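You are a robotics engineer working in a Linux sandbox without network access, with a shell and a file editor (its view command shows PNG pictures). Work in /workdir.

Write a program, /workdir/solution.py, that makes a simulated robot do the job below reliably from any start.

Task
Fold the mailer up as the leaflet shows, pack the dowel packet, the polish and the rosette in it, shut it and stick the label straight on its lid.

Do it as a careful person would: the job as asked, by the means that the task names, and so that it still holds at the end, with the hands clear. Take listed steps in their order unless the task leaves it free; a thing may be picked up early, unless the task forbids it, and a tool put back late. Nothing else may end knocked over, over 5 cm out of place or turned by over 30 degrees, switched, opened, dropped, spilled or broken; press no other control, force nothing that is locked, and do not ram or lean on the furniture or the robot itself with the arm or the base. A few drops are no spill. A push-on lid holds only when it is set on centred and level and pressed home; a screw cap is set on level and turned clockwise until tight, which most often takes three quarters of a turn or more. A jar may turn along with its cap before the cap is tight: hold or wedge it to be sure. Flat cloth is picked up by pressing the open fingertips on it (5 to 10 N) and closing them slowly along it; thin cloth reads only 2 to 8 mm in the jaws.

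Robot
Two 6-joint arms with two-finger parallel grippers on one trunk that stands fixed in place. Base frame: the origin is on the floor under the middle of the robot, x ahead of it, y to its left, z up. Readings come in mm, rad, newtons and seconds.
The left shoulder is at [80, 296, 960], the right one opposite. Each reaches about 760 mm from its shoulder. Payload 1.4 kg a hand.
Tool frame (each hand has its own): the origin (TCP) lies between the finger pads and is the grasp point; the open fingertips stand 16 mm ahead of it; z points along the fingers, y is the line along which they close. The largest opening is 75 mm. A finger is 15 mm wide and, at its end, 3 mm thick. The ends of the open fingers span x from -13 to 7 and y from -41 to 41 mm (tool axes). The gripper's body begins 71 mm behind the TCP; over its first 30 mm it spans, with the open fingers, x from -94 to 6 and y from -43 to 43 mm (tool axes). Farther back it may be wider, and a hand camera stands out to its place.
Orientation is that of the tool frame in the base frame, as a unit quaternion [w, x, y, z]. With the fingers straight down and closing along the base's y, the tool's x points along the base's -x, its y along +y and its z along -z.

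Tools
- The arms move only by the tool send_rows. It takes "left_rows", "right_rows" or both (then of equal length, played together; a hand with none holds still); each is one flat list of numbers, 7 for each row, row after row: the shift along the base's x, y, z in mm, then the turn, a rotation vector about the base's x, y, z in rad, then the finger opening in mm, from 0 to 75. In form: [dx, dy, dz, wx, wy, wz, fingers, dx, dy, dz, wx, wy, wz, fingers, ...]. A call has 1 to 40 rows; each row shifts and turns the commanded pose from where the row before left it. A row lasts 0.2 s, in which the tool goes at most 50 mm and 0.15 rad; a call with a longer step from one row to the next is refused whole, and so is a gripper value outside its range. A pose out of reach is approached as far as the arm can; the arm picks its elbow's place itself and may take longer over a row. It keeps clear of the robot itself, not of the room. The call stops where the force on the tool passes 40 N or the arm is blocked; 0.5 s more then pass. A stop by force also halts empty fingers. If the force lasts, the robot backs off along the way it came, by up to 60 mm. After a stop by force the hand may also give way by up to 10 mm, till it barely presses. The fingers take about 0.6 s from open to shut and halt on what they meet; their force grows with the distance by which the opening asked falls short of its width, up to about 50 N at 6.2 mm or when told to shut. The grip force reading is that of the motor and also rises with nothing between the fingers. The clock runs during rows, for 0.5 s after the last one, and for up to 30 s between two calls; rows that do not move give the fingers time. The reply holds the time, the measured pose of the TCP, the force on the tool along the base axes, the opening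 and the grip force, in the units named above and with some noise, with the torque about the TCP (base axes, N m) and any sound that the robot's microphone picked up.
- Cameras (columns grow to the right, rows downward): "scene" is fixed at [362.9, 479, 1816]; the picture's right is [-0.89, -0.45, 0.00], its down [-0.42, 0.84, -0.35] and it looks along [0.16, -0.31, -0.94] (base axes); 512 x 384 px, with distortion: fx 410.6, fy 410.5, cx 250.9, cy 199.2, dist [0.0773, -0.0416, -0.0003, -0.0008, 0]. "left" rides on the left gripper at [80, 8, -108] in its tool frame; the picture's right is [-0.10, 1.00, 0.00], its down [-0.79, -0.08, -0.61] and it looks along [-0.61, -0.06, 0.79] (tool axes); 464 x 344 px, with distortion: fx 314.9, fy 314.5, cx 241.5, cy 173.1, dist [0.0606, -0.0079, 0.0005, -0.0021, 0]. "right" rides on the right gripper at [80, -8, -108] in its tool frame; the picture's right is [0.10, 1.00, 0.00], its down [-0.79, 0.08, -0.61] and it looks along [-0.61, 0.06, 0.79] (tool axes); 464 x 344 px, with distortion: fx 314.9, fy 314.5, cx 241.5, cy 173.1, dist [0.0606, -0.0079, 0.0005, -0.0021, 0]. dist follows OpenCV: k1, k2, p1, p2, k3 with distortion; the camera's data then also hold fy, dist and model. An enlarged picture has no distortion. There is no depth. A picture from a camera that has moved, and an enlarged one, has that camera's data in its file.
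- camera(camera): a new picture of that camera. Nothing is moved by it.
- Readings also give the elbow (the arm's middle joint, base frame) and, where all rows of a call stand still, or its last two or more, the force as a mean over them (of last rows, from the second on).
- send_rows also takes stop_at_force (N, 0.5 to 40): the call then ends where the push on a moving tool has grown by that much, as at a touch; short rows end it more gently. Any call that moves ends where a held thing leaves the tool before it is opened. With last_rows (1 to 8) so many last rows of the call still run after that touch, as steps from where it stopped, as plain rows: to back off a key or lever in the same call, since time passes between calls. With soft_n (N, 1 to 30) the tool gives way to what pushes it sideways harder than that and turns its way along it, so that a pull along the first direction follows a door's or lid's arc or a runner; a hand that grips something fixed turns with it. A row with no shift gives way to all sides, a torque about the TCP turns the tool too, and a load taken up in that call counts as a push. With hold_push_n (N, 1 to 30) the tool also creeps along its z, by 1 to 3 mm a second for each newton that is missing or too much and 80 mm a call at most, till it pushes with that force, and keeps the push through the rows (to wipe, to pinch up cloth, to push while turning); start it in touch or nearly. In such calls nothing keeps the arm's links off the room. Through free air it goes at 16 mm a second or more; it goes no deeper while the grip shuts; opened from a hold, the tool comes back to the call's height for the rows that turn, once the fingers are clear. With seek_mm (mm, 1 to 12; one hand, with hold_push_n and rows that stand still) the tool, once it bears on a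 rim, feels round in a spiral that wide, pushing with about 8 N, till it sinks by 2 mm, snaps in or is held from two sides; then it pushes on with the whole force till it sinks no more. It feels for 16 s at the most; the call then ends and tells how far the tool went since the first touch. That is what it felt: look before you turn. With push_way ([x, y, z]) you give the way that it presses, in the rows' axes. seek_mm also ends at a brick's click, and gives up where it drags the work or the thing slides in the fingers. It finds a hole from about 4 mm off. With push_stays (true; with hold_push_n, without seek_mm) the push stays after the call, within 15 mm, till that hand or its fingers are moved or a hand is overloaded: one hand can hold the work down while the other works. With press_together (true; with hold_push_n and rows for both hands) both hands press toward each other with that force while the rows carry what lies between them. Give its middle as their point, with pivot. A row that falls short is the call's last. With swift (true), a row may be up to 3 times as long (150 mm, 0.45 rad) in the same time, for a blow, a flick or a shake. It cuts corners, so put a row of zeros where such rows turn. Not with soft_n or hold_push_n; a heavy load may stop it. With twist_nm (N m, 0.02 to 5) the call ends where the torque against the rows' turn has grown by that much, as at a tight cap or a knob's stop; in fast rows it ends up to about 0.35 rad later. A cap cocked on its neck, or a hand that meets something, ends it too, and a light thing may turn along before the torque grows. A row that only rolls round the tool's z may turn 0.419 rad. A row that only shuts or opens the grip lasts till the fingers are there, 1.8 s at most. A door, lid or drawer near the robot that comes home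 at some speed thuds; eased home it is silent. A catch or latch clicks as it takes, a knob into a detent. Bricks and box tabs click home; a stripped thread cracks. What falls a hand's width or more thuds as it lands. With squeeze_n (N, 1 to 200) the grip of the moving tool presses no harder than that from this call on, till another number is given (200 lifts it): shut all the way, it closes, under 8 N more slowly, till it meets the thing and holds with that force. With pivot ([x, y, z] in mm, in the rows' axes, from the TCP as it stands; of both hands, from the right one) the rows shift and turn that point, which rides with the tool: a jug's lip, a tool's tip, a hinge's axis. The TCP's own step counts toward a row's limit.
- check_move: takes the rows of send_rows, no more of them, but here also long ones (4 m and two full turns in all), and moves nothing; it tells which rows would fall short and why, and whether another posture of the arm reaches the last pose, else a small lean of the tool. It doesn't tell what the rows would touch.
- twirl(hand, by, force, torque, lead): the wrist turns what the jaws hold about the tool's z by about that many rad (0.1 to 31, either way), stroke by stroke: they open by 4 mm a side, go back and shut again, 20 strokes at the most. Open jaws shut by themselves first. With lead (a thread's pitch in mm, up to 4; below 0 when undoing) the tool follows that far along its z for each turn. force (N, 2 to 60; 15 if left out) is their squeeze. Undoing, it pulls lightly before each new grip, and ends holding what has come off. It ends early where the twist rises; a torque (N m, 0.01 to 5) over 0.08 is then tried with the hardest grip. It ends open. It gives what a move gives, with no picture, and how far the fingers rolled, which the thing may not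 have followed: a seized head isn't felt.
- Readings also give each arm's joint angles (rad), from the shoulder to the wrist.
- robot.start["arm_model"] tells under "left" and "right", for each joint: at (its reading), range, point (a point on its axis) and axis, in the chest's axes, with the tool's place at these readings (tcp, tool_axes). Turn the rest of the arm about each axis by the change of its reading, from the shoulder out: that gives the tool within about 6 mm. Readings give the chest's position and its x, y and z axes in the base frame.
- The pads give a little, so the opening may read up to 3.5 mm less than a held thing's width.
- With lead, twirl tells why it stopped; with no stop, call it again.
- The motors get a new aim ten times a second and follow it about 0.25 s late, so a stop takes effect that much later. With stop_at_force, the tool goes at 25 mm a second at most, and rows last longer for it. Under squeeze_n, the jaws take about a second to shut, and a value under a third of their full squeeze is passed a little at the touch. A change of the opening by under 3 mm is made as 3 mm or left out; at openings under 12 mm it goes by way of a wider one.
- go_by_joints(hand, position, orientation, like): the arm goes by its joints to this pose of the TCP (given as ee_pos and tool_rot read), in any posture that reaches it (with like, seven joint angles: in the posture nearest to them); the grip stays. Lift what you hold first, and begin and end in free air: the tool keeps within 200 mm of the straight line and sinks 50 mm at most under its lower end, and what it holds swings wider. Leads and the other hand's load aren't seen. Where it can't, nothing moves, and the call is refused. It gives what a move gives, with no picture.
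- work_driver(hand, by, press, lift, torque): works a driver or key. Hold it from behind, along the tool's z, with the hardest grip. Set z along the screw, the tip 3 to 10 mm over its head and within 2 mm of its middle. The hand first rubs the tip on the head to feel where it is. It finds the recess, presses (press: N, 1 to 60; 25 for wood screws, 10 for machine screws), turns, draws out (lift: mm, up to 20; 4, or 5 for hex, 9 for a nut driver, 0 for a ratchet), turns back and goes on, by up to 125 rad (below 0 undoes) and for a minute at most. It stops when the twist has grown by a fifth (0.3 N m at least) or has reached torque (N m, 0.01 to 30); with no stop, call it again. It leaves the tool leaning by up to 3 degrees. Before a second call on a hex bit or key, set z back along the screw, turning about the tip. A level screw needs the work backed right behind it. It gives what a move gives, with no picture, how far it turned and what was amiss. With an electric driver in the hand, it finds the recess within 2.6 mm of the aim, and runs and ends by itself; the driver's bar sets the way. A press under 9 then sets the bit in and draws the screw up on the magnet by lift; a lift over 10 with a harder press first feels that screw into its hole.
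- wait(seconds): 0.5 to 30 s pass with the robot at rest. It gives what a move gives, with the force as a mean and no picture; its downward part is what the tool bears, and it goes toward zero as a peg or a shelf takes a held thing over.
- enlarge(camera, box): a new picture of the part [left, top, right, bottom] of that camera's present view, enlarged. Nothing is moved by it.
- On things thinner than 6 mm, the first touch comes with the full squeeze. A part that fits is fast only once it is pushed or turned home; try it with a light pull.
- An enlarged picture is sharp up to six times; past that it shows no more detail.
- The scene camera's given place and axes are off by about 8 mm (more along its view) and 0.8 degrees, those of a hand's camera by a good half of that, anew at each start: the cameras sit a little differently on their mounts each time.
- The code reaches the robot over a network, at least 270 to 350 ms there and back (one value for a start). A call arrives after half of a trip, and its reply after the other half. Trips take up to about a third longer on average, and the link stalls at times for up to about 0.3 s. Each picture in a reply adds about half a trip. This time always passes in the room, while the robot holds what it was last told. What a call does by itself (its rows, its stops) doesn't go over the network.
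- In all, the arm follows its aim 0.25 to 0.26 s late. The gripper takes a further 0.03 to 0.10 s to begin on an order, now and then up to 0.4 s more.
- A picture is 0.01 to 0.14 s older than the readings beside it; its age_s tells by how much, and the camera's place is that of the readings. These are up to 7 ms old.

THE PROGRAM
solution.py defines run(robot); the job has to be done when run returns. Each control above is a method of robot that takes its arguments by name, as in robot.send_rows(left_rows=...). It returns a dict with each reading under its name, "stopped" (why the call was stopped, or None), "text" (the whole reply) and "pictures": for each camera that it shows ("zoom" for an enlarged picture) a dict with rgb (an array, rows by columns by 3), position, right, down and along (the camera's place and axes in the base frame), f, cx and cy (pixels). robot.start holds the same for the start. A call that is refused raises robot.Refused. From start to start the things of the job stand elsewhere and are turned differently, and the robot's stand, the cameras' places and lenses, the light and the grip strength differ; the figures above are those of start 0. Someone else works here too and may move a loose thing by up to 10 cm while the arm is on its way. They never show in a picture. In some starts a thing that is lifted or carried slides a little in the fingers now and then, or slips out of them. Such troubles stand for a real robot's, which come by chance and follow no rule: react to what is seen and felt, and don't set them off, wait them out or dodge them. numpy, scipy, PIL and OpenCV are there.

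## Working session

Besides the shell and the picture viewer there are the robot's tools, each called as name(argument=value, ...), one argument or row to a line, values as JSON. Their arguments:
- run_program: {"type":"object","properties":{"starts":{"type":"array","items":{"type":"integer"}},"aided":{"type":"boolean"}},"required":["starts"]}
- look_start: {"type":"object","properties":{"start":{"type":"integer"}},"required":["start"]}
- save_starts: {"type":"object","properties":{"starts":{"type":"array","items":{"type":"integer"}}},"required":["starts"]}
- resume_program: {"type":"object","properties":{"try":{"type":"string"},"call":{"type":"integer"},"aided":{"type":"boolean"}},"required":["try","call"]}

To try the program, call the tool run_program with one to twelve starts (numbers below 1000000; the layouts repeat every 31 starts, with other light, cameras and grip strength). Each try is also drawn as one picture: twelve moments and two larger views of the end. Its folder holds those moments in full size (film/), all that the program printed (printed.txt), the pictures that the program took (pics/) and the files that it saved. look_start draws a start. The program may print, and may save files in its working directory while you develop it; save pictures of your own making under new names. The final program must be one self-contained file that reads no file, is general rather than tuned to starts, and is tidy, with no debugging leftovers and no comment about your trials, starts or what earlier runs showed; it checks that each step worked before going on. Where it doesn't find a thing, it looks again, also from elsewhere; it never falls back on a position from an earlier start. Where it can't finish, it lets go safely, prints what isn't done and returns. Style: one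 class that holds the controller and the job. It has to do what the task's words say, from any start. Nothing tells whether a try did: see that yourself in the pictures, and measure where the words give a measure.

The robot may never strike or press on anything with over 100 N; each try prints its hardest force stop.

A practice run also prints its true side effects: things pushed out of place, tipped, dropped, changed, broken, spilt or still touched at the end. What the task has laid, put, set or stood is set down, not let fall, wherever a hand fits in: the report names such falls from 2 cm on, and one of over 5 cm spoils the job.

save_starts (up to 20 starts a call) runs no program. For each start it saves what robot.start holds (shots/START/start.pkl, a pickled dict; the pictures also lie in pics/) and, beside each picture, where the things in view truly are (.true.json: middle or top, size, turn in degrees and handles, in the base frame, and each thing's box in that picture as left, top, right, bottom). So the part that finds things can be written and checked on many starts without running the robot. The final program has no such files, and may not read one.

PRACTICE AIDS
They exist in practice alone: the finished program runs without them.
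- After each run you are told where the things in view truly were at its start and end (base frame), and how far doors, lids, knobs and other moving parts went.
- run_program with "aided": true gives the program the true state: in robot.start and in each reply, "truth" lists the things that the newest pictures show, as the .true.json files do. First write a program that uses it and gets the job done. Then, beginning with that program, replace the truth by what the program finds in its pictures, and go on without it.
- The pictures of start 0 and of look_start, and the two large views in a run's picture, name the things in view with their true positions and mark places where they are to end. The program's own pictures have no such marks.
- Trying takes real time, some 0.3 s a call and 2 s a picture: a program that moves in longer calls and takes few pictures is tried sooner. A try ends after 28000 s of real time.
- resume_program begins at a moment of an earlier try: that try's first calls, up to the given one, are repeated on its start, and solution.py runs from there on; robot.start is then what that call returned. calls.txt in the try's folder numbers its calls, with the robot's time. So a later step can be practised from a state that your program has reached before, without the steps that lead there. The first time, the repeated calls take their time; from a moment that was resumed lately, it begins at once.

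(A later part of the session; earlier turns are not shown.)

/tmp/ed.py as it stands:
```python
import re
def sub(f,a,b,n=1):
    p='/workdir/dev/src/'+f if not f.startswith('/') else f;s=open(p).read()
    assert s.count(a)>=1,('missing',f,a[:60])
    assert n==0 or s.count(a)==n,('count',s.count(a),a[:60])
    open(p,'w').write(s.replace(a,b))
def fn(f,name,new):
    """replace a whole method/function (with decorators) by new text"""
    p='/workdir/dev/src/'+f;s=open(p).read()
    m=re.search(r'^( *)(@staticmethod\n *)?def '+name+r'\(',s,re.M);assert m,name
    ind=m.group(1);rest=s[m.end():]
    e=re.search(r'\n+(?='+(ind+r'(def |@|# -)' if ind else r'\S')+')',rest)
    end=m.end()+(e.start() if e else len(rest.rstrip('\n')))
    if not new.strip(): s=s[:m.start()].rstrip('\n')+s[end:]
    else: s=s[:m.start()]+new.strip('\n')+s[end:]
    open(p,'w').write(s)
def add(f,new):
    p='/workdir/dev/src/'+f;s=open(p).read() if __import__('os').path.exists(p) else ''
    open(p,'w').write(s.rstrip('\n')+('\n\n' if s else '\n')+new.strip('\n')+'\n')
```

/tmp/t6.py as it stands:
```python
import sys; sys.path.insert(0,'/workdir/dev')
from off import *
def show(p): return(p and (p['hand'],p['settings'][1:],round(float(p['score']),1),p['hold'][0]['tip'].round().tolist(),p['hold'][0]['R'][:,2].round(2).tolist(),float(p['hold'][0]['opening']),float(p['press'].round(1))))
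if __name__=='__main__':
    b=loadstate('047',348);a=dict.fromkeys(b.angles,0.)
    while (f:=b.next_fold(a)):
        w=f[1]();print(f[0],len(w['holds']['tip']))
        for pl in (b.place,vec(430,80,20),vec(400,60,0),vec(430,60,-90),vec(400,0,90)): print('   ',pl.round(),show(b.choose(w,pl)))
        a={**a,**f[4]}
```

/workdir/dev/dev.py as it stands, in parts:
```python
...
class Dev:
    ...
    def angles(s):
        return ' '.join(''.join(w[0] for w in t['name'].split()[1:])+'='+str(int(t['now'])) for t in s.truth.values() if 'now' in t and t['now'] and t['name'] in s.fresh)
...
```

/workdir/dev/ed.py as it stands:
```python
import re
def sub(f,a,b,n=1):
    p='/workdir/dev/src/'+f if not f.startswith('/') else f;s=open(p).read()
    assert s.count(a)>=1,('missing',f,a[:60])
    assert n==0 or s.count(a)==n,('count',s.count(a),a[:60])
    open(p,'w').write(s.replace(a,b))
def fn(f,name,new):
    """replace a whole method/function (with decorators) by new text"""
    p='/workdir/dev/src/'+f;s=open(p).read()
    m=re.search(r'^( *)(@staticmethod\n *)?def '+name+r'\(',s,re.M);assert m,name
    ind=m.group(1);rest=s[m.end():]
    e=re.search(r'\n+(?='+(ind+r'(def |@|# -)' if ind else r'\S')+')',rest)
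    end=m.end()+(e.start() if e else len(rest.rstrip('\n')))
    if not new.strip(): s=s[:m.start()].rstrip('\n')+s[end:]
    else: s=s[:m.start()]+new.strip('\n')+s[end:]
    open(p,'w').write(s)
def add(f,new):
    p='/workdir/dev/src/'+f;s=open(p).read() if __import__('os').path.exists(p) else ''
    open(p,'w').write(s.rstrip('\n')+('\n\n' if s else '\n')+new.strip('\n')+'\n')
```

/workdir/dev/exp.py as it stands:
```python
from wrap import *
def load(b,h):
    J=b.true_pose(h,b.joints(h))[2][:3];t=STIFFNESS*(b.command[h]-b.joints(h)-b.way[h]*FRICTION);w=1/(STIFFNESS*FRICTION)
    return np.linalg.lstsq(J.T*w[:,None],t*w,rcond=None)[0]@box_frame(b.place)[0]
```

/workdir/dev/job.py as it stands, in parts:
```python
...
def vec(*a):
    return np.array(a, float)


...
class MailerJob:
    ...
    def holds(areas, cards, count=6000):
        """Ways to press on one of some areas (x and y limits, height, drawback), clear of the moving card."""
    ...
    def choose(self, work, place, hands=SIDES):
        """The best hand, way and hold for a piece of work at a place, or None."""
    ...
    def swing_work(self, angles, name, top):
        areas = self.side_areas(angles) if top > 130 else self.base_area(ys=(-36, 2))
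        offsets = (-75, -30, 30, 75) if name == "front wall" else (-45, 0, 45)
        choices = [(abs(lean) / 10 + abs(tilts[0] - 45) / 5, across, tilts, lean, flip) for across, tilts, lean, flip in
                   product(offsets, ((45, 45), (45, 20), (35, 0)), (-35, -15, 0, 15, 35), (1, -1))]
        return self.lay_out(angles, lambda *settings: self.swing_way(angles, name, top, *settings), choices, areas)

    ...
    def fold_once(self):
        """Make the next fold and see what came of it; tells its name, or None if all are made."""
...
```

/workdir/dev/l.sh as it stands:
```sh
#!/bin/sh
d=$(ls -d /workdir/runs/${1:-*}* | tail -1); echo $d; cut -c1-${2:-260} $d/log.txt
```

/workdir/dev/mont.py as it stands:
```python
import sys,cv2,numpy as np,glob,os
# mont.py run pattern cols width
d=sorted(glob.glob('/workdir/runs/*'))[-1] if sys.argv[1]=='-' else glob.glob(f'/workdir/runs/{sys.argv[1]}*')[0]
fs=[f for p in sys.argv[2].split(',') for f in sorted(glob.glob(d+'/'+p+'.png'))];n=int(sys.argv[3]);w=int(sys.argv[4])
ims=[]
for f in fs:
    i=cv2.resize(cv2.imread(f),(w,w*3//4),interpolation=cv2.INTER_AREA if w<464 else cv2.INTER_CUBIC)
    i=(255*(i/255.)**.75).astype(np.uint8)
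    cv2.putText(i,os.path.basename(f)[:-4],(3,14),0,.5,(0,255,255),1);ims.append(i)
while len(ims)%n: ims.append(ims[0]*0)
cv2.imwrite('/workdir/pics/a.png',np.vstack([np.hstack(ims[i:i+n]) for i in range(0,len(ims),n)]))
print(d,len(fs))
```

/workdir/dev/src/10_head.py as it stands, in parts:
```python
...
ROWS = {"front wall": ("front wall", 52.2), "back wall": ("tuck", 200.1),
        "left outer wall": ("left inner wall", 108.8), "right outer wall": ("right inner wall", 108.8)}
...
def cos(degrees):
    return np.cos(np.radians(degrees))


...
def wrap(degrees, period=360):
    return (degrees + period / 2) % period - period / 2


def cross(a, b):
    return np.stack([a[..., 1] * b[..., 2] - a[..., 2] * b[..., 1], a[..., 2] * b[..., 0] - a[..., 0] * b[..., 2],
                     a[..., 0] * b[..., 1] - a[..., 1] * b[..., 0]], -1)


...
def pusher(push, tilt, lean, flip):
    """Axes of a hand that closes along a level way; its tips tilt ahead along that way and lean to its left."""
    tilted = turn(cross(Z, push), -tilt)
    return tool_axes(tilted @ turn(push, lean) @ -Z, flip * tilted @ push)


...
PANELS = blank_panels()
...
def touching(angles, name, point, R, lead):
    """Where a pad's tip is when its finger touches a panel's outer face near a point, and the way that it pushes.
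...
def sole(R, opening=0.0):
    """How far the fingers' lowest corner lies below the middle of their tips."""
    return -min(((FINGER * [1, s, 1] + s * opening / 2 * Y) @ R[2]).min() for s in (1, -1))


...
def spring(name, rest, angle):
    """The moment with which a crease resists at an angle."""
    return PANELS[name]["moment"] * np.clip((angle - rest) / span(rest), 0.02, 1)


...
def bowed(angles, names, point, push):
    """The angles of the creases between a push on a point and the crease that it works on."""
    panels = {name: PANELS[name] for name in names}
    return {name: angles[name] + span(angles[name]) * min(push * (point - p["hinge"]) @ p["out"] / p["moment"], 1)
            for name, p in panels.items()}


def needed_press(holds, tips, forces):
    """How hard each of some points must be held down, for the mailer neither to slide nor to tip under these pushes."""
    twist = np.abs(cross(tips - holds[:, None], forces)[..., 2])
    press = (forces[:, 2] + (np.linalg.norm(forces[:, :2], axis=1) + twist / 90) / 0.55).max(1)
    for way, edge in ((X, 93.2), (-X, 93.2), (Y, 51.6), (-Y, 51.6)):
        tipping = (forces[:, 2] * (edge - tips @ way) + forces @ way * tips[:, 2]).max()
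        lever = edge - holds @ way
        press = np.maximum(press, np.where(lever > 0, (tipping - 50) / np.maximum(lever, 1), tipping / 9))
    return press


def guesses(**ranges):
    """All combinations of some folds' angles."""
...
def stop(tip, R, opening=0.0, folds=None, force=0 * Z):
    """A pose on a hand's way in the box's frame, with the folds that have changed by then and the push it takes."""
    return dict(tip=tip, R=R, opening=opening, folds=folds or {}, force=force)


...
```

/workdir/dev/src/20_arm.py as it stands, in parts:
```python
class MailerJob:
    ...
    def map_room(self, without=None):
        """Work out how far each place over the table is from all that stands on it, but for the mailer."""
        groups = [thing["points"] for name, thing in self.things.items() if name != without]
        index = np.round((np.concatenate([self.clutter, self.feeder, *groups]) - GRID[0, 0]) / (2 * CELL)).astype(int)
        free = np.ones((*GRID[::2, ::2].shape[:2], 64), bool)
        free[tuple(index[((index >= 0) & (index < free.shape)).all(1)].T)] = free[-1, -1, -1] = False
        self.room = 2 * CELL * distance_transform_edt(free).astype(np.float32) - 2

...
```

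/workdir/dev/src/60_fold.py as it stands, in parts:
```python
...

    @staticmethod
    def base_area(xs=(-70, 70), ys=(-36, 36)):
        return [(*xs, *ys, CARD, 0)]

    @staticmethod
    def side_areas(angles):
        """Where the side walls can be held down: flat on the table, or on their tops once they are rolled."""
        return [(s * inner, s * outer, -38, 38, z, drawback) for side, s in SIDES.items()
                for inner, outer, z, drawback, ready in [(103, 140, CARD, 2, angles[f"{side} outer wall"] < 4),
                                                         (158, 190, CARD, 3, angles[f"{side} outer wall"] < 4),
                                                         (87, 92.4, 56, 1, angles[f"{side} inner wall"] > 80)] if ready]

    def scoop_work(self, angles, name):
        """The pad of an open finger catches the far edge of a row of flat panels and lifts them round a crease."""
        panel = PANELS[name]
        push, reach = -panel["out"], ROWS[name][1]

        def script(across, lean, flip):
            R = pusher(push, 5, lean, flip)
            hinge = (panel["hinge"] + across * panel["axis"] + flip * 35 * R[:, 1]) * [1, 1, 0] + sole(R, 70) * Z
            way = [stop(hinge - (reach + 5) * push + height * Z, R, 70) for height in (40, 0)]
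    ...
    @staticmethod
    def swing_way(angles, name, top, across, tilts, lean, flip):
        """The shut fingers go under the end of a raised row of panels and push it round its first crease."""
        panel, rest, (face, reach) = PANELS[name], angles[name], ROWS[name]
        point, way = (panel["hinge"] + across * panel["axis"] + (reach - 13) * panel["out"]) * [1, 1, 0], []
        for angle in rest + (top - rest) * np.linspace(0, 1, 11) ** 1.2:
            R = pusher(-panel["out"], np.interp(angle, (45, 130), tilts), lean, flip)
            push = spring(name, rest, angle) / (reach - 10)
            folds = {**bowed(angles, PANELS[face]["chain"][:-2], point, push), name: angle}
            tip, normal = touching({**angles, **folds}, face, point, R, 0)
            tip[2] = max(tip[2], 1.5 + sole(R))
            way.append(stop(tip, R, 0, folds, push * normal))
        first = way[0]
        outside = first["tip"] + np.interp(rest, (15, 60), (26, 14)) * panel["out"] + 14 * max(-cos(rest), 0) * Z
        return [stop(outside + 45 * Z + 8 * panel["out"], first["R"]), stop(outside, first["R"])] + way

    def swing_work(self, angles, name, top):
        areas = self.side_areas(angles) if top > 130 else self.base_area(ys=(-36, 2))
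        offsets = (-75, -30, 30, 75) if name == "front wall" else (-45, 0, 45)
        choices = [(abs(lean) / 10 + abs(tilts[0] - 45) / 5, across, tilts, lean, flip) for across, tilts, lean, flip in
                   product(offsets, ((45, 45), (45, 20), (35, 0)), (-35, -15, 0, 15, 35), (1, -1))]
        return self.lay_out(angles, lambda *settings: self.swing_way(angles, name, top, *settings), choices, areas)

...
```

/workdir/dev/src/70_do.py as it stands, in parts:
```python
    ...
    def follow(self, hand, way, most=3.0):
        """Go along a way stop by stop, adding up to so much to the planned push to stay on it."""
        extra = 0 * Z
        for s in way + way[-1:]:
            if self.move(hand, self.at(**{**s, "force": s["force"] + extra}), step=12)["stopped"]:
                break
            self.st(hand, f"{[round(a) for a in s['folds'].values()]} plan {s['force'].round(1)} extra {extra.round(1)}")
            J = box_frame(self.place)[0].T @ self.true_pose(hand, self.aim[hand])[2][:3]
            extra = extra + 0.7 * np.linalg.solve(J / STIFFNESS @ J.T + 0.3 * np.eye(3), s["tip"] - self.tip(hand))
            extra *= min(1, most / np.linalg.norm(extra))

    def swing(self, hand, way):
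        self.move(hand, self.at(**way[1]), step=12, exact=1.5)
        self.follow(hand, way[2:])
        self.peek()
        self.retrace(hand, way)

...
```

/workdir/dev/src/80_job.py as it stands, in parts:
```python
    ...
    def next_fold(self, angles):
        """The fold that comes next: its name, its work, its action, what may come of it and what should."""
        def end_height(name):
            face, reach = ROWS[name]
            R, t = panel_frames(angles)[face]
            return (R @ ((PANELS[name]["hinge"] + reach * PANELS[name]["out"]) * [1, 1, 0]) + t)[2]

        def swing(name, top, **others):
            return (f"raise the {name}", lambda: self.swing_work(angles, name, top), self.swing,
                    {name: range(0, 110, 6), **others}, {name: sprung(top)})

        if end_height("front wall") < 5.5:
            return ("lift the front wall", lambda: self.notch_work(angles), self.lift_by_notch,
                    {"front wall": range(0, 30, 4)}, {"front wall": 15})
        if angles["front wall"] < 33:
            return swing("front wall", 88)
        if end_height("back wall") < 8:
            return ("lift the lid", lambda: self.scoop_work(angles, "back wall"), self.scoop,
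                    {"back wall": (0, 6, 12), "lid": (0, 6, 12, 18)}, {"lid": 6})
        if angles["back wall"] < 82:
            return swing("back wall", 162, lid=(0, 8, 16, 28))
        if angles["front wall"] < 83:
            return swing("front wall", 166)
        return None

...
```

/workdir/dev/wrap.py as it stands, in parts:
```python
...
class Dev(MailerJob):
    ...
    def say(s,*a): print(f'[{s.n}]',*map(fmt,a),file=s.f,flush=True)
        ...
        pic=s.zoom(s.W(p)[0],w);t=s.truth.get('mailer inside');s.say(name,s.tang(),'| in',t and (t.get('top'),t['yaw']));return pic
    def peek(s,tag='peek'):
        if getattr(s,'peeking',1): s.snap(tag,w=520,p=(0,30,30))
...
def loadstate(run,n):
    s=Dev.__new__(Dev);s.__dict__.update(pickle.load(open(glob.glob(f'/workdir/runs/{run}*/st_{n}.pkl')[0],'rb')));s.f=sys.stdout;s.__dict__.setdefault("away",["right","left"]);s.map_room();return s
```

View /workdir/pics/a.png

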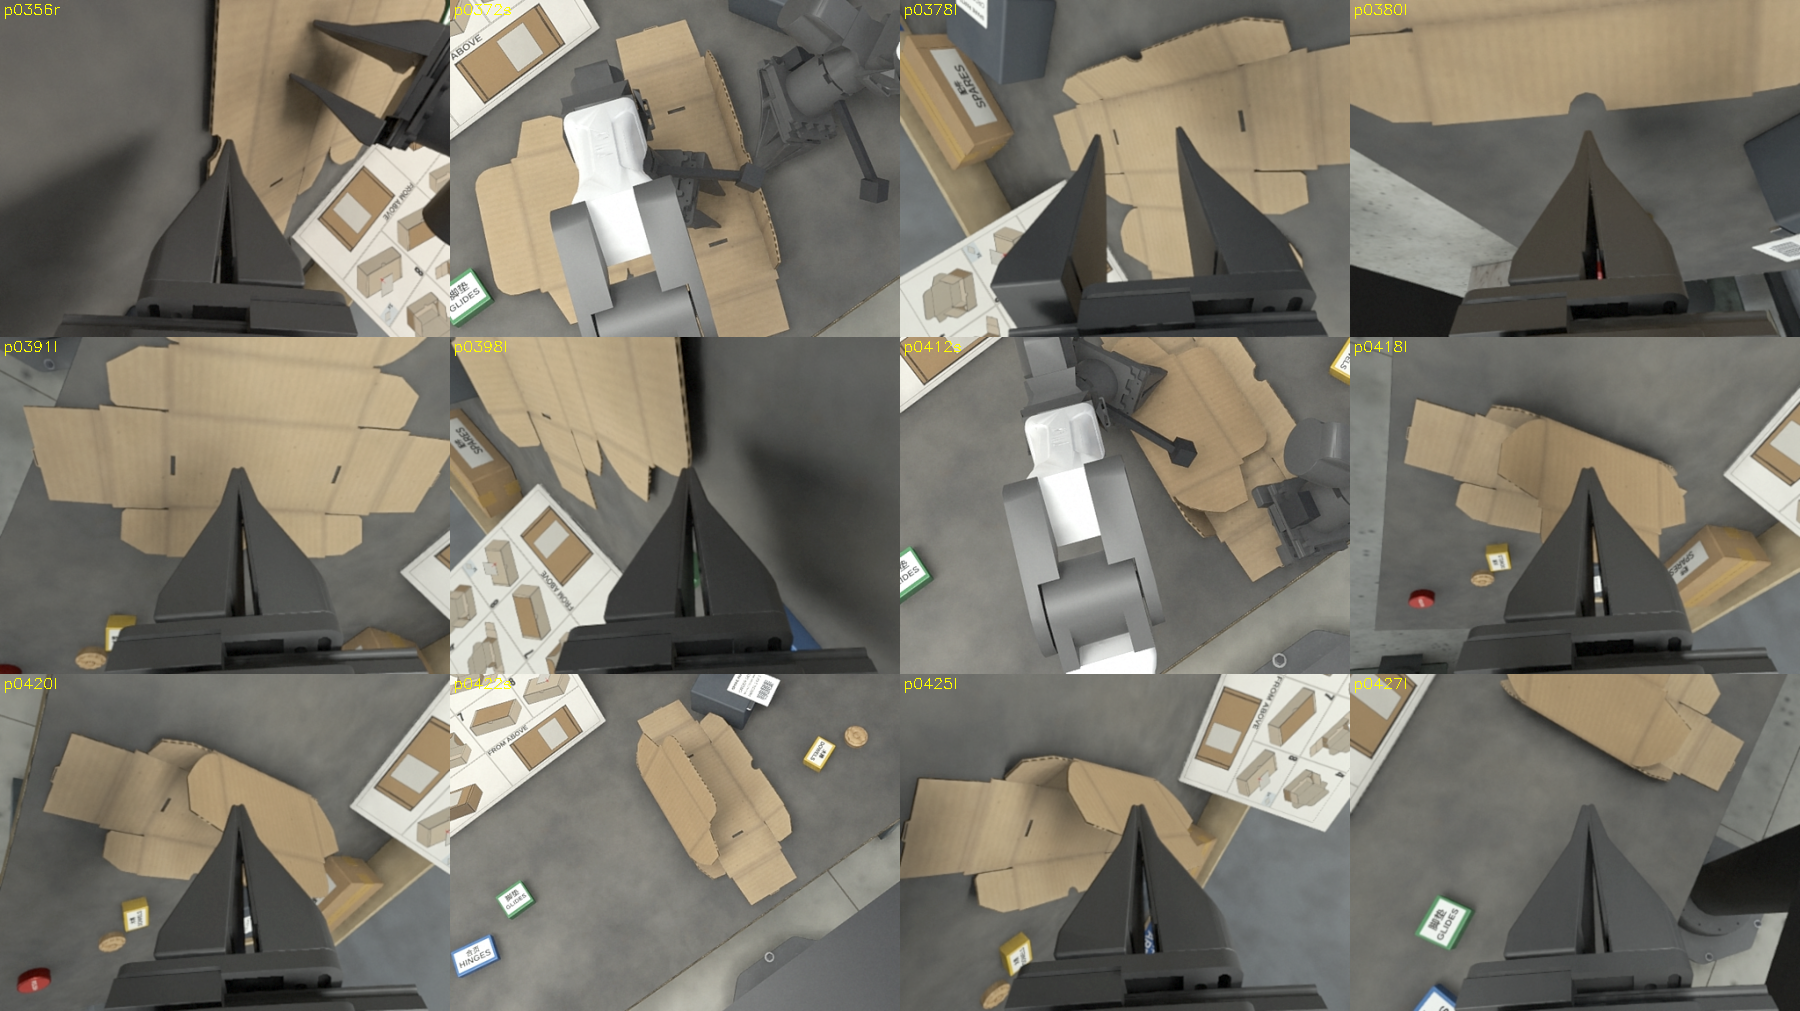

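```bash
cd /workdir/dev && cat > /tmp/e1.py <<'E'
from ed import *
fn('10_head.py','needed_press','''
def needed_press(holds, tips, forces):
    """How hard each of some points must be held down, for the mailer neither to slide nor to tip under these pushes."""
    twist = np.abs(cross(tips - holds[:, None], forces)[..., 2]) / np.where(np.abs(holds[:, :1]) < 93.2, 90, 45)
    press = (forces[:, 2] + (np.linalg.norm(forces[:, :2], axis=1) + twist) / 0.55).max(1)
    for way, edge in ((X, 93.2), (-X, 93.2), (Y, 51.6), (-Y, 51.6)):
        tipping = (forces[:, 2] * (edge - tips @ way) + forces @ way * tips[:, 2]).max()
        lever = edge - holds @ way
        hinged = tipping + forces[:, 2].max() * 60 * (lever < -53) - 65
        press = np.maximum(press, np.where(lever > 0, (tipping - 50) / np.maximum(lever, 1), hinged))
    return press
''')
fn('60_fold.py','swing_way','''
    @staticmethod
    def swing_way(angles, name, top, across, tilts, lean, flip):
        """The shut fingers go under the end of a raised row of panels and push it round its first crease."""
        panel, rest, (last, length) = PANELS[name], angles[name], ROWS[name]
        way = []
        for angle in rest + (top - rest) * np.linspace(0, 1, int((top - rest) / 14) + 3) ** 1.2:
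            reach = min(length - 13, np.interp(angle, (75, 120), (187, 80)))
            point = (panel["hinge"] + across * panel["axis"] + reach * panel["out"]) * [1, 1, 0]
            chain = [n for n in PANELS[last]["chain"][:-1] if (point - PANELS[n]["hinge"]) @ panel["out"] > 0]
            R = pusher(-panel["out"], np.interp(angle, (45, 130), tilts), lean, flip)
            push = spring(name, rest, angle) / (reach + 3)
            folds = {**bowed(angles, chain[:-1], point, push), name: angle}
            tip, normal = touching({**angles, **folds}, chain[0], point, R, 0)
            tip[2] = max(tip[2], 1.5 + sole(R))
            way.append(stop(tip, R, 0, folds, push * normal))
        first = way[0]
        outside = first["tip"] + np.interp(rest, (15, 60), (26, 14)) * panel["out"] + 14 * max(-cos(rest), 0) * Z
        return [stop(outside + 45 * Z + 8 * panel["out"], first["R"]), stop(outside, first["R"])] + way
''')
sub('60_fold.py','(-45, 0, 45)','(-52, 0, 52)')
sub('80_job.py','''            return swing("back wall", 162, lid=(0, 8, 16, 28))''','''            return swing("back wall", 110 if angles["back wall"] < 48 else 166, lid=(0, 8, 16, 28))''')
sub('70_do.py','''            J = box_frame''','''            self.watch()
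            J = box_frame''')
sub('/workdir/dev/wrap.py',"    def peek(s,","    def watch(s):\n        if getattr(s,'watching',0): s.peek('')\n    def peek(s,")
sub('/workdir/dev/dry.py',"    def peek(s,","    def watch(s):pass\n    def peek(s,")
E
PYTHONPATH=. python3 /tmp/e1.py; sh build.sh; python3 dry.py 049:391
```

```text
049:391     fold raise the back wall None
    best 182.6 3 43
    target [446.9, 126.5, 162.7] ('left', 19, array([446.87595945, 126.4576281 , 162.68675733]))
    plan right (0.0, 52, (45, 45), 0, 1) 4.0 [-61.1, -33.9, 6.8] [-0.6, 0.4, -0.7] [0.1, -0.8, -0.6] 0.0 12.3
  rtbw:r 4 @1[447, 126, 163]    fold raise the back wall 9.7
    plan right (0.0, 0, (45, 45), 0, 1) 9.7 [174.6, -5.0, 7.0] [-0.3, 0.5, -0.8] [0.8, 0.5, 0.0] 36.0 13.6
  rtbw:r 10    fold raise the front wall -6.5
    plan left (0.0, -75, (45, 45), 0, -1) -6.5 [167.6, -4.3, 3.4] [-0.1, -0.0, -1.0] [-0.0, 1.0, 0.0] 36.0 22.0
  rtfw:l -6  | 312s cpu 16
```

```bash
cd /workdir/dev && cat > /tmp/e1.py <<'E'
from ed import *
sub('80_job.py','110 if angles["back wall"] < 48 else 166','166')
E
PYTHONPATH=. python3 /tmp/e1.py; sh build.sh; python3 dry.py 049:391; cat > /tmp/t7.py <<'E'
import sys; sys.path.insert(0,'/workdir/dev');sys.path.insert(0,'/tmp')
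from off import *
from t6 import show
def scan(b,w,xs=(370,420,470),ys=(0,70,140),yaws=range(-90,91,15)):
    print('        ',' '.join(f'{y:4d}' for y in yaws))
    for x,y in product(xs,ys):
        print(f'{x:4d}{y:4d}',' '.join((f"{p['hand'][0]}{p['score']:3.0f}" if (p:=b.choose(w,vec(x,y,a))) else '   .') for a in yaws))
def bare(b):
    b.things={};b.clutter=np.zeros((0,3));b.feeder=np.zeros((0,3));b.edge=250;b.map_room();return b
if __name__=='__main__':
    b=bare(loadstate('049',391));scan(b,b.swing_work(b.angles,'back wall',166))
    scan(b,b.swing_work({**b.angles,'back wall':90},'front wall',166))
E
python3 /tmp/t7.py
```

```text
049:391     fold raise the back wall 0.5
    plan left (1.5, 0, (45, 45), -15, -1) 0.5 [-121.5, -1.1, 4.2] [0.4, 0.5, -0.8] [-0.5, -0.6, -0.6] 0.0 10.7
  rtbw:l 0    fold raise the front wall 0.4
    plan right (0.0, 75, (45, 45), 0, 1) 0.4 [-128.4, 21.5, 4.5] [0.5, -0.3, -0.8] [0.8, -0.2, 0.6] 0.0 20.7
  rtfw:r 0  | 195s cpu 7
          -90  -75  -60  -45  -30  -15    0   15   30   45   60   75   90
 370   0    .    .    . l -2 l  7 l  6    .    .    .    .    .    .    .
 370  70    .    .    .    . l  7 l  5    .    .    .    .    .    .    .
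 370 140    .    .    .    . l  2 l  4    .    .    .    .    .    .    .
 420   0    .    .    .    . l  4 l  4 l -2 l  3 l -2    .    .    .    .
 420  70    .    .    .    . l  2 l-13 l -2 l  3 l -2    .    .    .    .
 420 140    .    .    .    . l -2    . l -4 l  3 l -1    .    .    .    .
 470   0    .    .    .    . l -4 l  5 l  8 l  9 l  5 l -0    .    .    .
 470  70    .    .    .    .    . l -4 l  8 l  9 l  8 l -0    .    .    .
 470 140    .    .    .    .    . l -4 l  4 l  9 l  8 l -0    .    .    .
          -90  -75  -60  -45  -30  -15    0   15   30   45   60   75   90
 370   0    .    . l-10 l -1 l-21    . r -4 r -7 r -1 r -1 r -3    .    .
 370  70    .    . l -9 l -1 l -3    . r -4 r -4 r -1 r -1 r -3    .    .
 370 140    .    . l -8 l -0 l -3 r -6 r -4 r -5 r -3 r -1    .    .    .
 420   0 l -6 l  3 l -0 l -1 r -7 r -7 r -9 r -7 r -4 r -2 r  0    .    .
 420  70 l -6 l  3 l  1 l -1 l -6 r -7 r -2 r -5 r -6 r -5 r  0    .    .
 420 140 l -6 l  3 l  1 l -2 r -6 r -9 r -2 r -2 r -5 r -5 r  0    .    .
 470   0 l  3 l  1 r  0 r  1 r  3 r  3 r  3 r  4 r  1 r  0    .    .    .
 470  70 l  3 l  3 r  1 r  1 r  1 r  3 r  3 r  4 r  1 r  0    .    .    .
 470 140 l  3 l  3 r  1 r  2 r  1 r  3 r  3 r  3 r  1 r  0    .    .    .
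```

```bash
cd /workdir && cat > solution.py <<'E'
import sys; sys.path.insert(0,'/workdir/dev')
from exp import *
def run(robot):
    b=Dev(robot,('049',391));b.watching=1
    try:
        for _ in range(2): b.fold_once()
    except Exception: b.say(traceback.format_exc())
E
```

```text
(no output)
```

resume_program(
  try="049_start20",
  call=391,
  aided=true,
)

```text
start 20: the program ran to its end; ended at 1273 s after 95 calls; force stops 0; side effects: none; picture: runs/050_start20/film.png
truly, at the start (base frame, mm): mailer middle [453.0, 93.0, 741.0], turned -108.0 degrees; dowel packet middle [427.0, -198.0, 750.0], turned 113.0 degrees; mailer inside top [456.0, 92.0, 743.0], turned -108.0 degrees; polish middle [323.0, -365.0, 749.0], turned -75.0 degrees; rosette middle [418.0, -281.0, 749.0], turned 3.0 degrees; label middle [587.0, -159.0, 815.0], turned -59.0 degrees; mailer right front ear middle [346.0, 10.0, 741.0], turned to -0.0 degrees (shut 90.0, open 0.0); mailer front wall middle [378.0, 117.0, 741.0], turned to 0.0 degrees (shut 90.0, open 0.0); mailer right outer wall middle [416.0, -21.0, 741.0], turned to -0.0 degrees (shut 90.0, open 0.0); mailer right wall top middle [407.0, -49.0, 741.0], turned to -0.0 degrees (shut 90.0, open 0.0); mailer right inner wall middle [398.0, -77.0, 741.0], turned to 0.0 degrees (shut 90.0, open 0.0); mailer left front ear middle [413.0, 224.0, 741.0], turned to -0.0 degrees (shut 90.0, open 0.0); mailer right back ear middle [492.0, -37.0, 741.0], turned to 0.0 degrees (shut 90.0, open 0.0); mailer back wall middle [527.0, 70.0, 741.0], turned to -0.0 degrees (shut 90.0, open 0.0); mailer left outer wall middle [489.0, 208.0, 741.0], turned to -0.0 degrees (shut 90.0, open 0.0); label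 feeder middle [624.0, -137.0, 777.0], turned -59.0 degrees
truly, at the end (base frame, mm): mailer middle [441.0, 106.0, 742.0], turned 24.0 degrees; dowel packet middle [427.0, -198.0, 750.0], turned 113.0 degrees; mailer inside top [440.0, 109.0, 743.0], turned 24.0 degrees; rosette middle [418.0, -281.0, 749.0], turned 3.0 degrees; label middle [587.0, -159.0, 815.0], turned -59.0 degrees; mailer tuck flap middle [430.0, 131.0, 915.0], turned to 1.3 degrees (shut 90.0, open 0.0); mailer left front ear middle [362.0, 9.0, 766.0], turned to -0.9 degrees (shut 90.0, open 0.0); mailer left lid wing middle [331.0, 103.0, 844.0], turned to 0.0 degrees (shut 90.0, open 0.0); mailer front wall middle [464.0, 56.0, 768.0], turned to 82.9 degrees (shut 90.0, open 0.0); mailer lid middle [423.0, 145.0, 843.0], turned to 13.3 degrees (shut 90.0, open 0.0); mailer left outer wall middle [332.0, 56.0, 741.0], turned to -0.0 degrees (shut 90.0, open 0.0); mailer left wall top middle [305.0, 44.0, 742.0], turned to 0.4 degrees (shut 90.0, open 0.0); mailer left back ear middle [316.0, 112.0, 766.0], turned to -13.3 degrees (shut 90.0, open 0.0); mailer back wall middle [420.0, 153.0, 768.0], turned to 88.2 degrees (shut 90.0, open 0.0); mailer left inner wall middle [278.0, 32.0, 742.0], turned to 0.1 degrees (shut 90.0, open 0.0); mailer right lid wing middle [516.0, 186.0, 844.0], turned to -0.0 degrees (shut 90.0, open 0.0)
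truly, parts that move: mailer right front ear turns from 90 (shut) to 0 (open) degrees: -0 at the start, -0 to -0 on the way, -0 at the end; mailer front wall turns from 90 (shut) to 0 (open) degrees: 0 at the start, 0 to 142.2 on the way, 82.9 at the end; mailer right outer wall turns from 90 (shut) to 0 (open) degrees: -0 at the start, -0 to 0.7 on the way, 0.3 at the end; mailer right wall top turns from 90 (shut) to 0 (open) degrees: -0 at the start, -0.1 to -0 on the way, -0.1 at the end; mailer right inner wall turns from 90 (shut) to 0 (open) degrees: 0 at the start, -0.2 to 0 on the way, -0.2 at the end; mailer left front ear turns from 90 (shut) to 0 (open) degrees: -0 at the start, -11.9 to 1.4 on the way, -0.9 at the end; mailer right back ear turns from 90 (shut) to 0 (open) degrees: 0 at the start, -13.3 to 0.2 on the way, -13.3 at the end; mailer back wall turns from 90 (shut) to 0 (open) degrees: -0 at the start, -0 to 149.6 on the way, 88.2 at the end
```

```bash
cd /workdir && sh dev/l.sh; python3 dev/mont.py - 'p*' 6 330
```

```text
/workdir/runs/050_start20
[391] fold raise the back wall 0.5
[391] plan left (1.5, 0, (45, 45), -15, -1) 0.5 [-121.5, -1.1, 4.2] [0.4, 0.5, -0.8] [-0.5, -0.6, -0.6] 0.0 10.7
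[397] hold r tipM [-130.6, -1.3, -4.1] err [-9.1, -0.1, -8.2] rerr 2.4 F [0.6, 2.5, 9.8] g 0.0
[399] refine [-0.2, -1.3, 0.2] 65.9 308 [0.8, 0.6, 0.2]
[401] [0, 7, 0] plan [ 0. -0.  0.] extra [0. 0. 0.] l tipM [-2.5, 242.6, 3.8] err [-2.5, 2.1, -0.0] rerr 0.7 F [2.0, 2.1, -0.8] g 0.0
[402]  fw=40 lfe=1 lwt=0 liw=0 lbe=1 l=6 t=0 | in ([431.0, 117.0, 743.0], 28.0)
[403] [2, 15, 8] plan [ 0.  -0.2  0.4] extra [ 0.2 -0.6 -0.2] l tipM [-1.0, 232.3, 47.4] err [-1.0, -0.2, -2.5] rerr 0.7 F [-0.6, 1.1, -1.4] g 0.0
[404]  fw=40 lfe=1 low=0 lwt=0 liw=0 lbe=1 l=15 t=1 | in ([432.0, 116.0, 743.0], 28.0)
[405] [3, 20, 18] plan [ 0.  -0.5  0.5] extra [ 0.5 -0.2  0.6] l tipM [-1.0, 213.8, 90.8] err [-1.0, 0.9, -2.9] rerr 0.5 F [-1.4, 0.7, -2.5] g 0.0
[406]  fw=40 lfe=1 low=2 lwt=0 liw=0 lbe=1 l=21 t=2 | in ([434.0, 114.0, 747.0], 27.0)
[407] [3, 20, 29] plan [ 0.  -0.6  0.4] extra [0.7 0.  1.3] l tipM [0.6, 191.0, 122.5] err [0.6, 0.7, -2.1] rerr 0.5 F [0.2, 1.2, -2.1] g 0.0
[408]  fw=40 lfe=1 low=3 lwt=0 liw=0 lbe=1 l=23 t=3 | in ([436.0, 111.0, 748.0], 26.0)
[409] [3, 20, 40] plan [ 0.  -0.6  0.3] extra [0.7 0.  1.7] l tipM [0.3, 161.1, 150.2] err [0.3, -0.0, -0.7] rerr 0.5 F [-0.5, 0.7, -2.5] g 0.0
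[410]  fw=40 lfe=1 low=2 lwt=0 liw=0 lbe=1 l=24 t=3 | in ([437.0, 111.0, 747.0], 25.0)
[411] [3, 20, 53] plan [ 0.  -0.7  0.2] extra [0.7 0.1 1.9] l tipM [1.1, 126.9, 170.5] err [1.1, 0.7, -0.5] rerr 0.7 F [-0.4, 1.1, -1.8] g 0.0
[412]  fw=40 lfe=1 low=1 lwt=0 liw=0 lbe=1 l=24 t=3 | in ([437.0, 110.0, 746.0], 25.0)
[413] [3, 20, 66] plan [ 0.  -0.7  0. ] extra [ 0.5 -0.   1.9] l tipM [1.1, 85.9, 185.9] err [1.1, -0.4, 2.5] rerr 0.5 F [-2.1, 1.8, -0.4] g 0.0
[414]  fw=40 lfe=1 low=1 lwt=0 liw=0 lbe=1 l=24 t=3 | in ([437.0, 110.0, 745.0], 25.0)
[415] [2, 20, 79] plan [ 0.  -0.7 -0.1] extra [ 0.3 -0.3  1.3] l tipM [0.2, 45.7, 181.1] err [0.2, -0.5, 3.9] rerr 0.9 F [-1.5, 2.1, -0.5] g 0.0
[416]  fw=40 lfe=1 lwt=0 liw=0 lbe=1 l=23 t=3 | in ([437.0, 110.0, 743.0], 25.0)
[417] [18, 93] plan [ 0.  -0.8 -0.3] extra [ 0.2 -0.6  0.6] l tipM [-0.8, 15.9, 148.1] err [-0.8, -3.7, 6.5] rerr 1.1 F [-0.1, 1.7, 2.5] g 0.0
[418]  lfe=1 bw=87 lwt=0 liw=0 lbe=1 l=21 t=1 | in ([437.0, 110.0, 743.0], 25.0)
[419] [16, 107] plan [ 0.  -1.  -0.6] extra [ 0.3 -0.2 -0.3] l tipM [1.1, 6.0, 105.6] err [1.1, -1.5, 2.4] rerr 0.4 F [0.4, 0.6, 3.0] g 0.0
[420]  lfe=1 bw=100 lwt=0 liw=0 lbe=1 l=19 t=1 | in ([437.0, 110.0, 743.0], 25.0)
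[421] [13, 121] plan [ 0.  -1.2 -1.1] extra [ 0.2 -0.1 -0.6] l tipM [-0.3, 3.6, 71.4] err [-0.3, -4.2, 2.9] rerr 0.3 F [0.5, 0.9, 2.8] g 0.3
[422]  lfe=1 bw=114 lwt=0 liw=0 lbe=1 l=16 t=1 | in ([437.0, 110.0, 743.0], 25.0)
[423] [13, 136] plan [ 0.  -0.8 -1.4] extra [ 0.4  0.8 -0.7] l tipM [1.3, -8.0, 57.1] err [1.3, -0.3, 1.6] rerr 0.2 F [-1.5, 1.2, 3.9] g 0.0
[424]  fw=40 lfe=1 bw=129 lwt=0 liw=0 lbe=0 l=15 t=1 | in ([437.0, 110.0, 743.0], 25.0)
[425] [13, 151] plan [ 0.  -0.5 -1.6] extra [ 0.2  0.7 -1. ] l tipM [1.0, -17.2, 45.3] err [1.0, 2.3, 6.7] rerr 1.3 F [-1.2, 3.5, 6.2] g 0.0
[426]  fw=40 lfe=1 bw=140 lwt=0 liw=0 lbe=-8 l=19 | in ([437.0, 110.0, 743.0], 25.0)
[427] [13, 166] plan [ 0.  -0.  -1.6] extra [ 0.  -1.  -2.7] l tipM [0.9, -26.9, 34.9] err [0.9, -0.2, 16.2] rerr 2.2 F [-1.7, 5.8, 12.3] g 0.0
[428]  fw=36 lfe=1 bw=147 lwt=0 liw=0 lbe=-22 l=30 | in ([440.0, 106.0, 743.0], 23.0)
[429] [13, 166] plan [ 0.  -0.  -1.6] extra [-0.1 -1.4 -2.7] l tipM [1.4, -28.4, 33.1] err [1.4, -1.6, 14.4] rerr 2.2 F [0.5, 4.3, 10.6] g 0.0
[430]  fw=34 lfe=1 bw=149 lwt=0 liw=0 lbe=-30 l=27 | in ([440.0, 106.0, 743.0], 23.0)
[431] peek fw=34 lfe=1 bw=149 lwt=0 liw=0 lbe=-31 l=27 | in ([440.0, 106.0, 743.0], 23.0)
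[438] judge 24.7 328 47 204
[440] judge 22.1 276 39 198
[445] judge 56.5 347 128 209
[445] seen [443.0, 98.7, 22.1] fw=42 bw=87 l=16 | true lfe=1 bw=88 lwt=0 liw=0 lbe=-13 l=13 t=1 (([440.0, 106.0, 743.0], 23.0), ([442.0, 103.0, 741.0], 23.0)) 36.3
[445] MARK raise the back wall t 1161.5
[445] fold raise the front wall 0.3
[445] plan right (0.0, 75, (45, 45), 0, 1) 0.3 [-128.4, 21.5, 4.5] [0.5, -0.3, -0.8] [0.8, -0.2, 0.6] 0.0 20.7
[451] hold l tipM [-130.4, 28.8, -0.1] err [-2.0, 7.3, -4.6] rerr 1.8 F [-0.1, -0.2, 22.8] g 0.0
[455] [42] plan [0. 0. 0.] extra [0. 0. 0.] r tipM [-75.6, -86.7, 21.5] err [-0.6, -1.7, -1.6] rerr 0.6 F [2.8, -0.6, -0.8] g 0.0
[456]  fw=36 lfe=1 bw=88 lwt=0 liw=0 lbe=-13 l=13 | in ([440.0, 106.0, 743.0], 23.0)
[457] [50] plan [0.  0.5 0.4] extra [0.1 0.3 0.1] r tipM [-76.1, -80.6, 24.4] err [-1.1, -0.1, -4.0] rerr 0.4 F [2.3, -0.4, -0.5] g 0.0
[458]  fw=43 lfe=1 bw=88 lwt=0 liw=0 lbe=-13 l=13 | in ([440.0, 106.0, 743.0], 23.0)
[459] [60] plan [0.  1.2 0.7] extra [ 0.1 -0.   0.9] r tipM [-76.1, -73.1, 31.5] err [-1.1, 1.2, -2.2] rerr 0.5 F [2.3, -0.5, -1.6] g 0.0
[460]  fw=53 lfe=1 bw=88 lwt=0 liw=0 lbe=-13 l=13 | in ([440.0, 106.0, 743.0], 23.0)
[461] [72] plan [0.  2.2 0.7] extra [ 0.1 -0.4  1.4] r tipM [-76.1, -67.8, 35.2] err [-1.1, -0.7, -2.5] rerr 0.7 F [2.2, -2.3, -2.2] g 0.0
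[462]  fw=61 lfe=1 bw=88 low=0 lwt=0 liw=0 lbe=-13 l=13 t=1 | in ([440.0, 106.0, 743.0], 23.0)
[463] [84] plan [0.  3.2 0.4] extra [ 0.2 -0.5  1.7] r tipM [-76.1, -60.3, 38.5] err [-1.1, -1.6, -1.7] rerr 0.6 F [2.5, -4.7, -3.0] g 0.0
[464]  fw=73 lfe=1 bw=88 low=0 lwt=0 liw=0 lbe=-13 l=13 t=1 | in ([440.0, 106.0, 743.0], 23.0)
[465] [96] plan [ 0.   3.2 -0.3] extra [ 0.3 -0.2  1.9] r tipM [-75.5, -54.4, 39.6] err [-0.5, -4.6, -1.1] rerr 0.7 F [-0.1, -4.9, -1.8] g 0.0
[466]  fw=81 lfe=1 bw=88 low=0 lwt=0 liw=0 lbe=-13 l=13 t=1 | in ([440.0, 108.0, 743.0], 24.0)
[467] [109] plan [ 0.   3.  -1.1] extra [0.5 0.7 1.6] r tipM [-74.7, -42.3, 40.0] err [0.3, -1.7, 0.8] rerr 0.3 F [2.3, -4.9, -1.0] g 0.0
[468]  fw=98 lfe=1 bw=88 low=0 lwt=0 liw=0 lbe=-13 l=13 t=1 | in ([440.0, 109.0, 743.0], 24.0)
[469] [123] plan [ 0.   2.7 -1.7] extra [0.5 1.2 1.4] r tipM [-71.7, -32.4, 37.0] err [3.3, -0.6, 1.7] rerr 0.7 F [-0.5, -4.0, 1.9] g 0.0
[470]  fw=112 lfe=1 bw=88 lwt=0 liw=0 lbe=-13 l=13 t=1 | in ([440.0, 109.0, 743.0], 24.0)
[471] [137] plan [ 0.   2.2 -2.3] extra [0.2 1.4 1.1] r tipM [-72.3, -25.3, 32.1] err [2.7, -1.2, 2.7] rerr 0.7 F [-1.1, -3.8, 1.8] g 0.0
[472]  fw=125 lfe=1 bw=88 lwt=0 liw=0 lbe=-13 l=13 t=1 | in ([440.0, 109.0, 743.0], 24.0)
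[473] [151] plan [ 0.   1.5 -2.8] extra [0.1 1.8 0.6] r tipM [-72.8, -19.8, 27.3] err [2.2, -1.7, 5.3] rerr 0.6 F [0.4, -3.3, 5.2] g 0.0
[474]  fw=135 lfe=-1 bw=88 lwt=0 liw=0 lbe=-13 l=13 t=1 | in ([440.0, 109.0, 743.0], 24.0)
[475] [166] plan [ 0.   0.8 -3.1] extra [ 0.1  2.6 -0.5] r tipM [-73.6, -18.0, 24.0] err [1.4, -3.9, 10.9] rerr 1.1 F [-3.0, -5.7, 9.1] g 0.0
[476]  fw=140 lfe=-7 bw=88 lwt=0 liw=0 lbe=-13 l=13 t=1 | in ([440.0, 109.0, 743.0], 24.0)
[477] [166] plan [ 0.   0.8 -3.1] extra [ 0.3  2.5 -1.6] r tipM [-73.7, -17.0, 22.1] err [1.3, -2.9, 9.0] rerr 1.2 F [-0.8, -5.8, 8.9] g 0.0
[478]  fw=142 lfe=-11 bw=88 lwt=0 liw=0 lbe=-13 l=13 t=1 | in ([440.0, 109.0, 743.0], 24.0)
[479] peek fw=142 lfe=-11 bw=88 lwt=0 liw=0 lbe=-13 l=13 t=1 | in ([440.0, 109.0, 743.0], 24.0)
[486] judge 55.1 336 82 144
[486] seen [441.4, 104.2, 23.3] fw=84 bw=86 l=15 | true fw=82 lfe=0 bw=88 lwt=0 liw=0 lbe=-13 l=13 t=1 (([440.0, 109.0, 743.0], 24.0), ([441.0, 106.0, 742.0], 24.0)) 20.9
[486] MARK raise the front wall t 1272.4
/workdir/runs/050_start20 36
```

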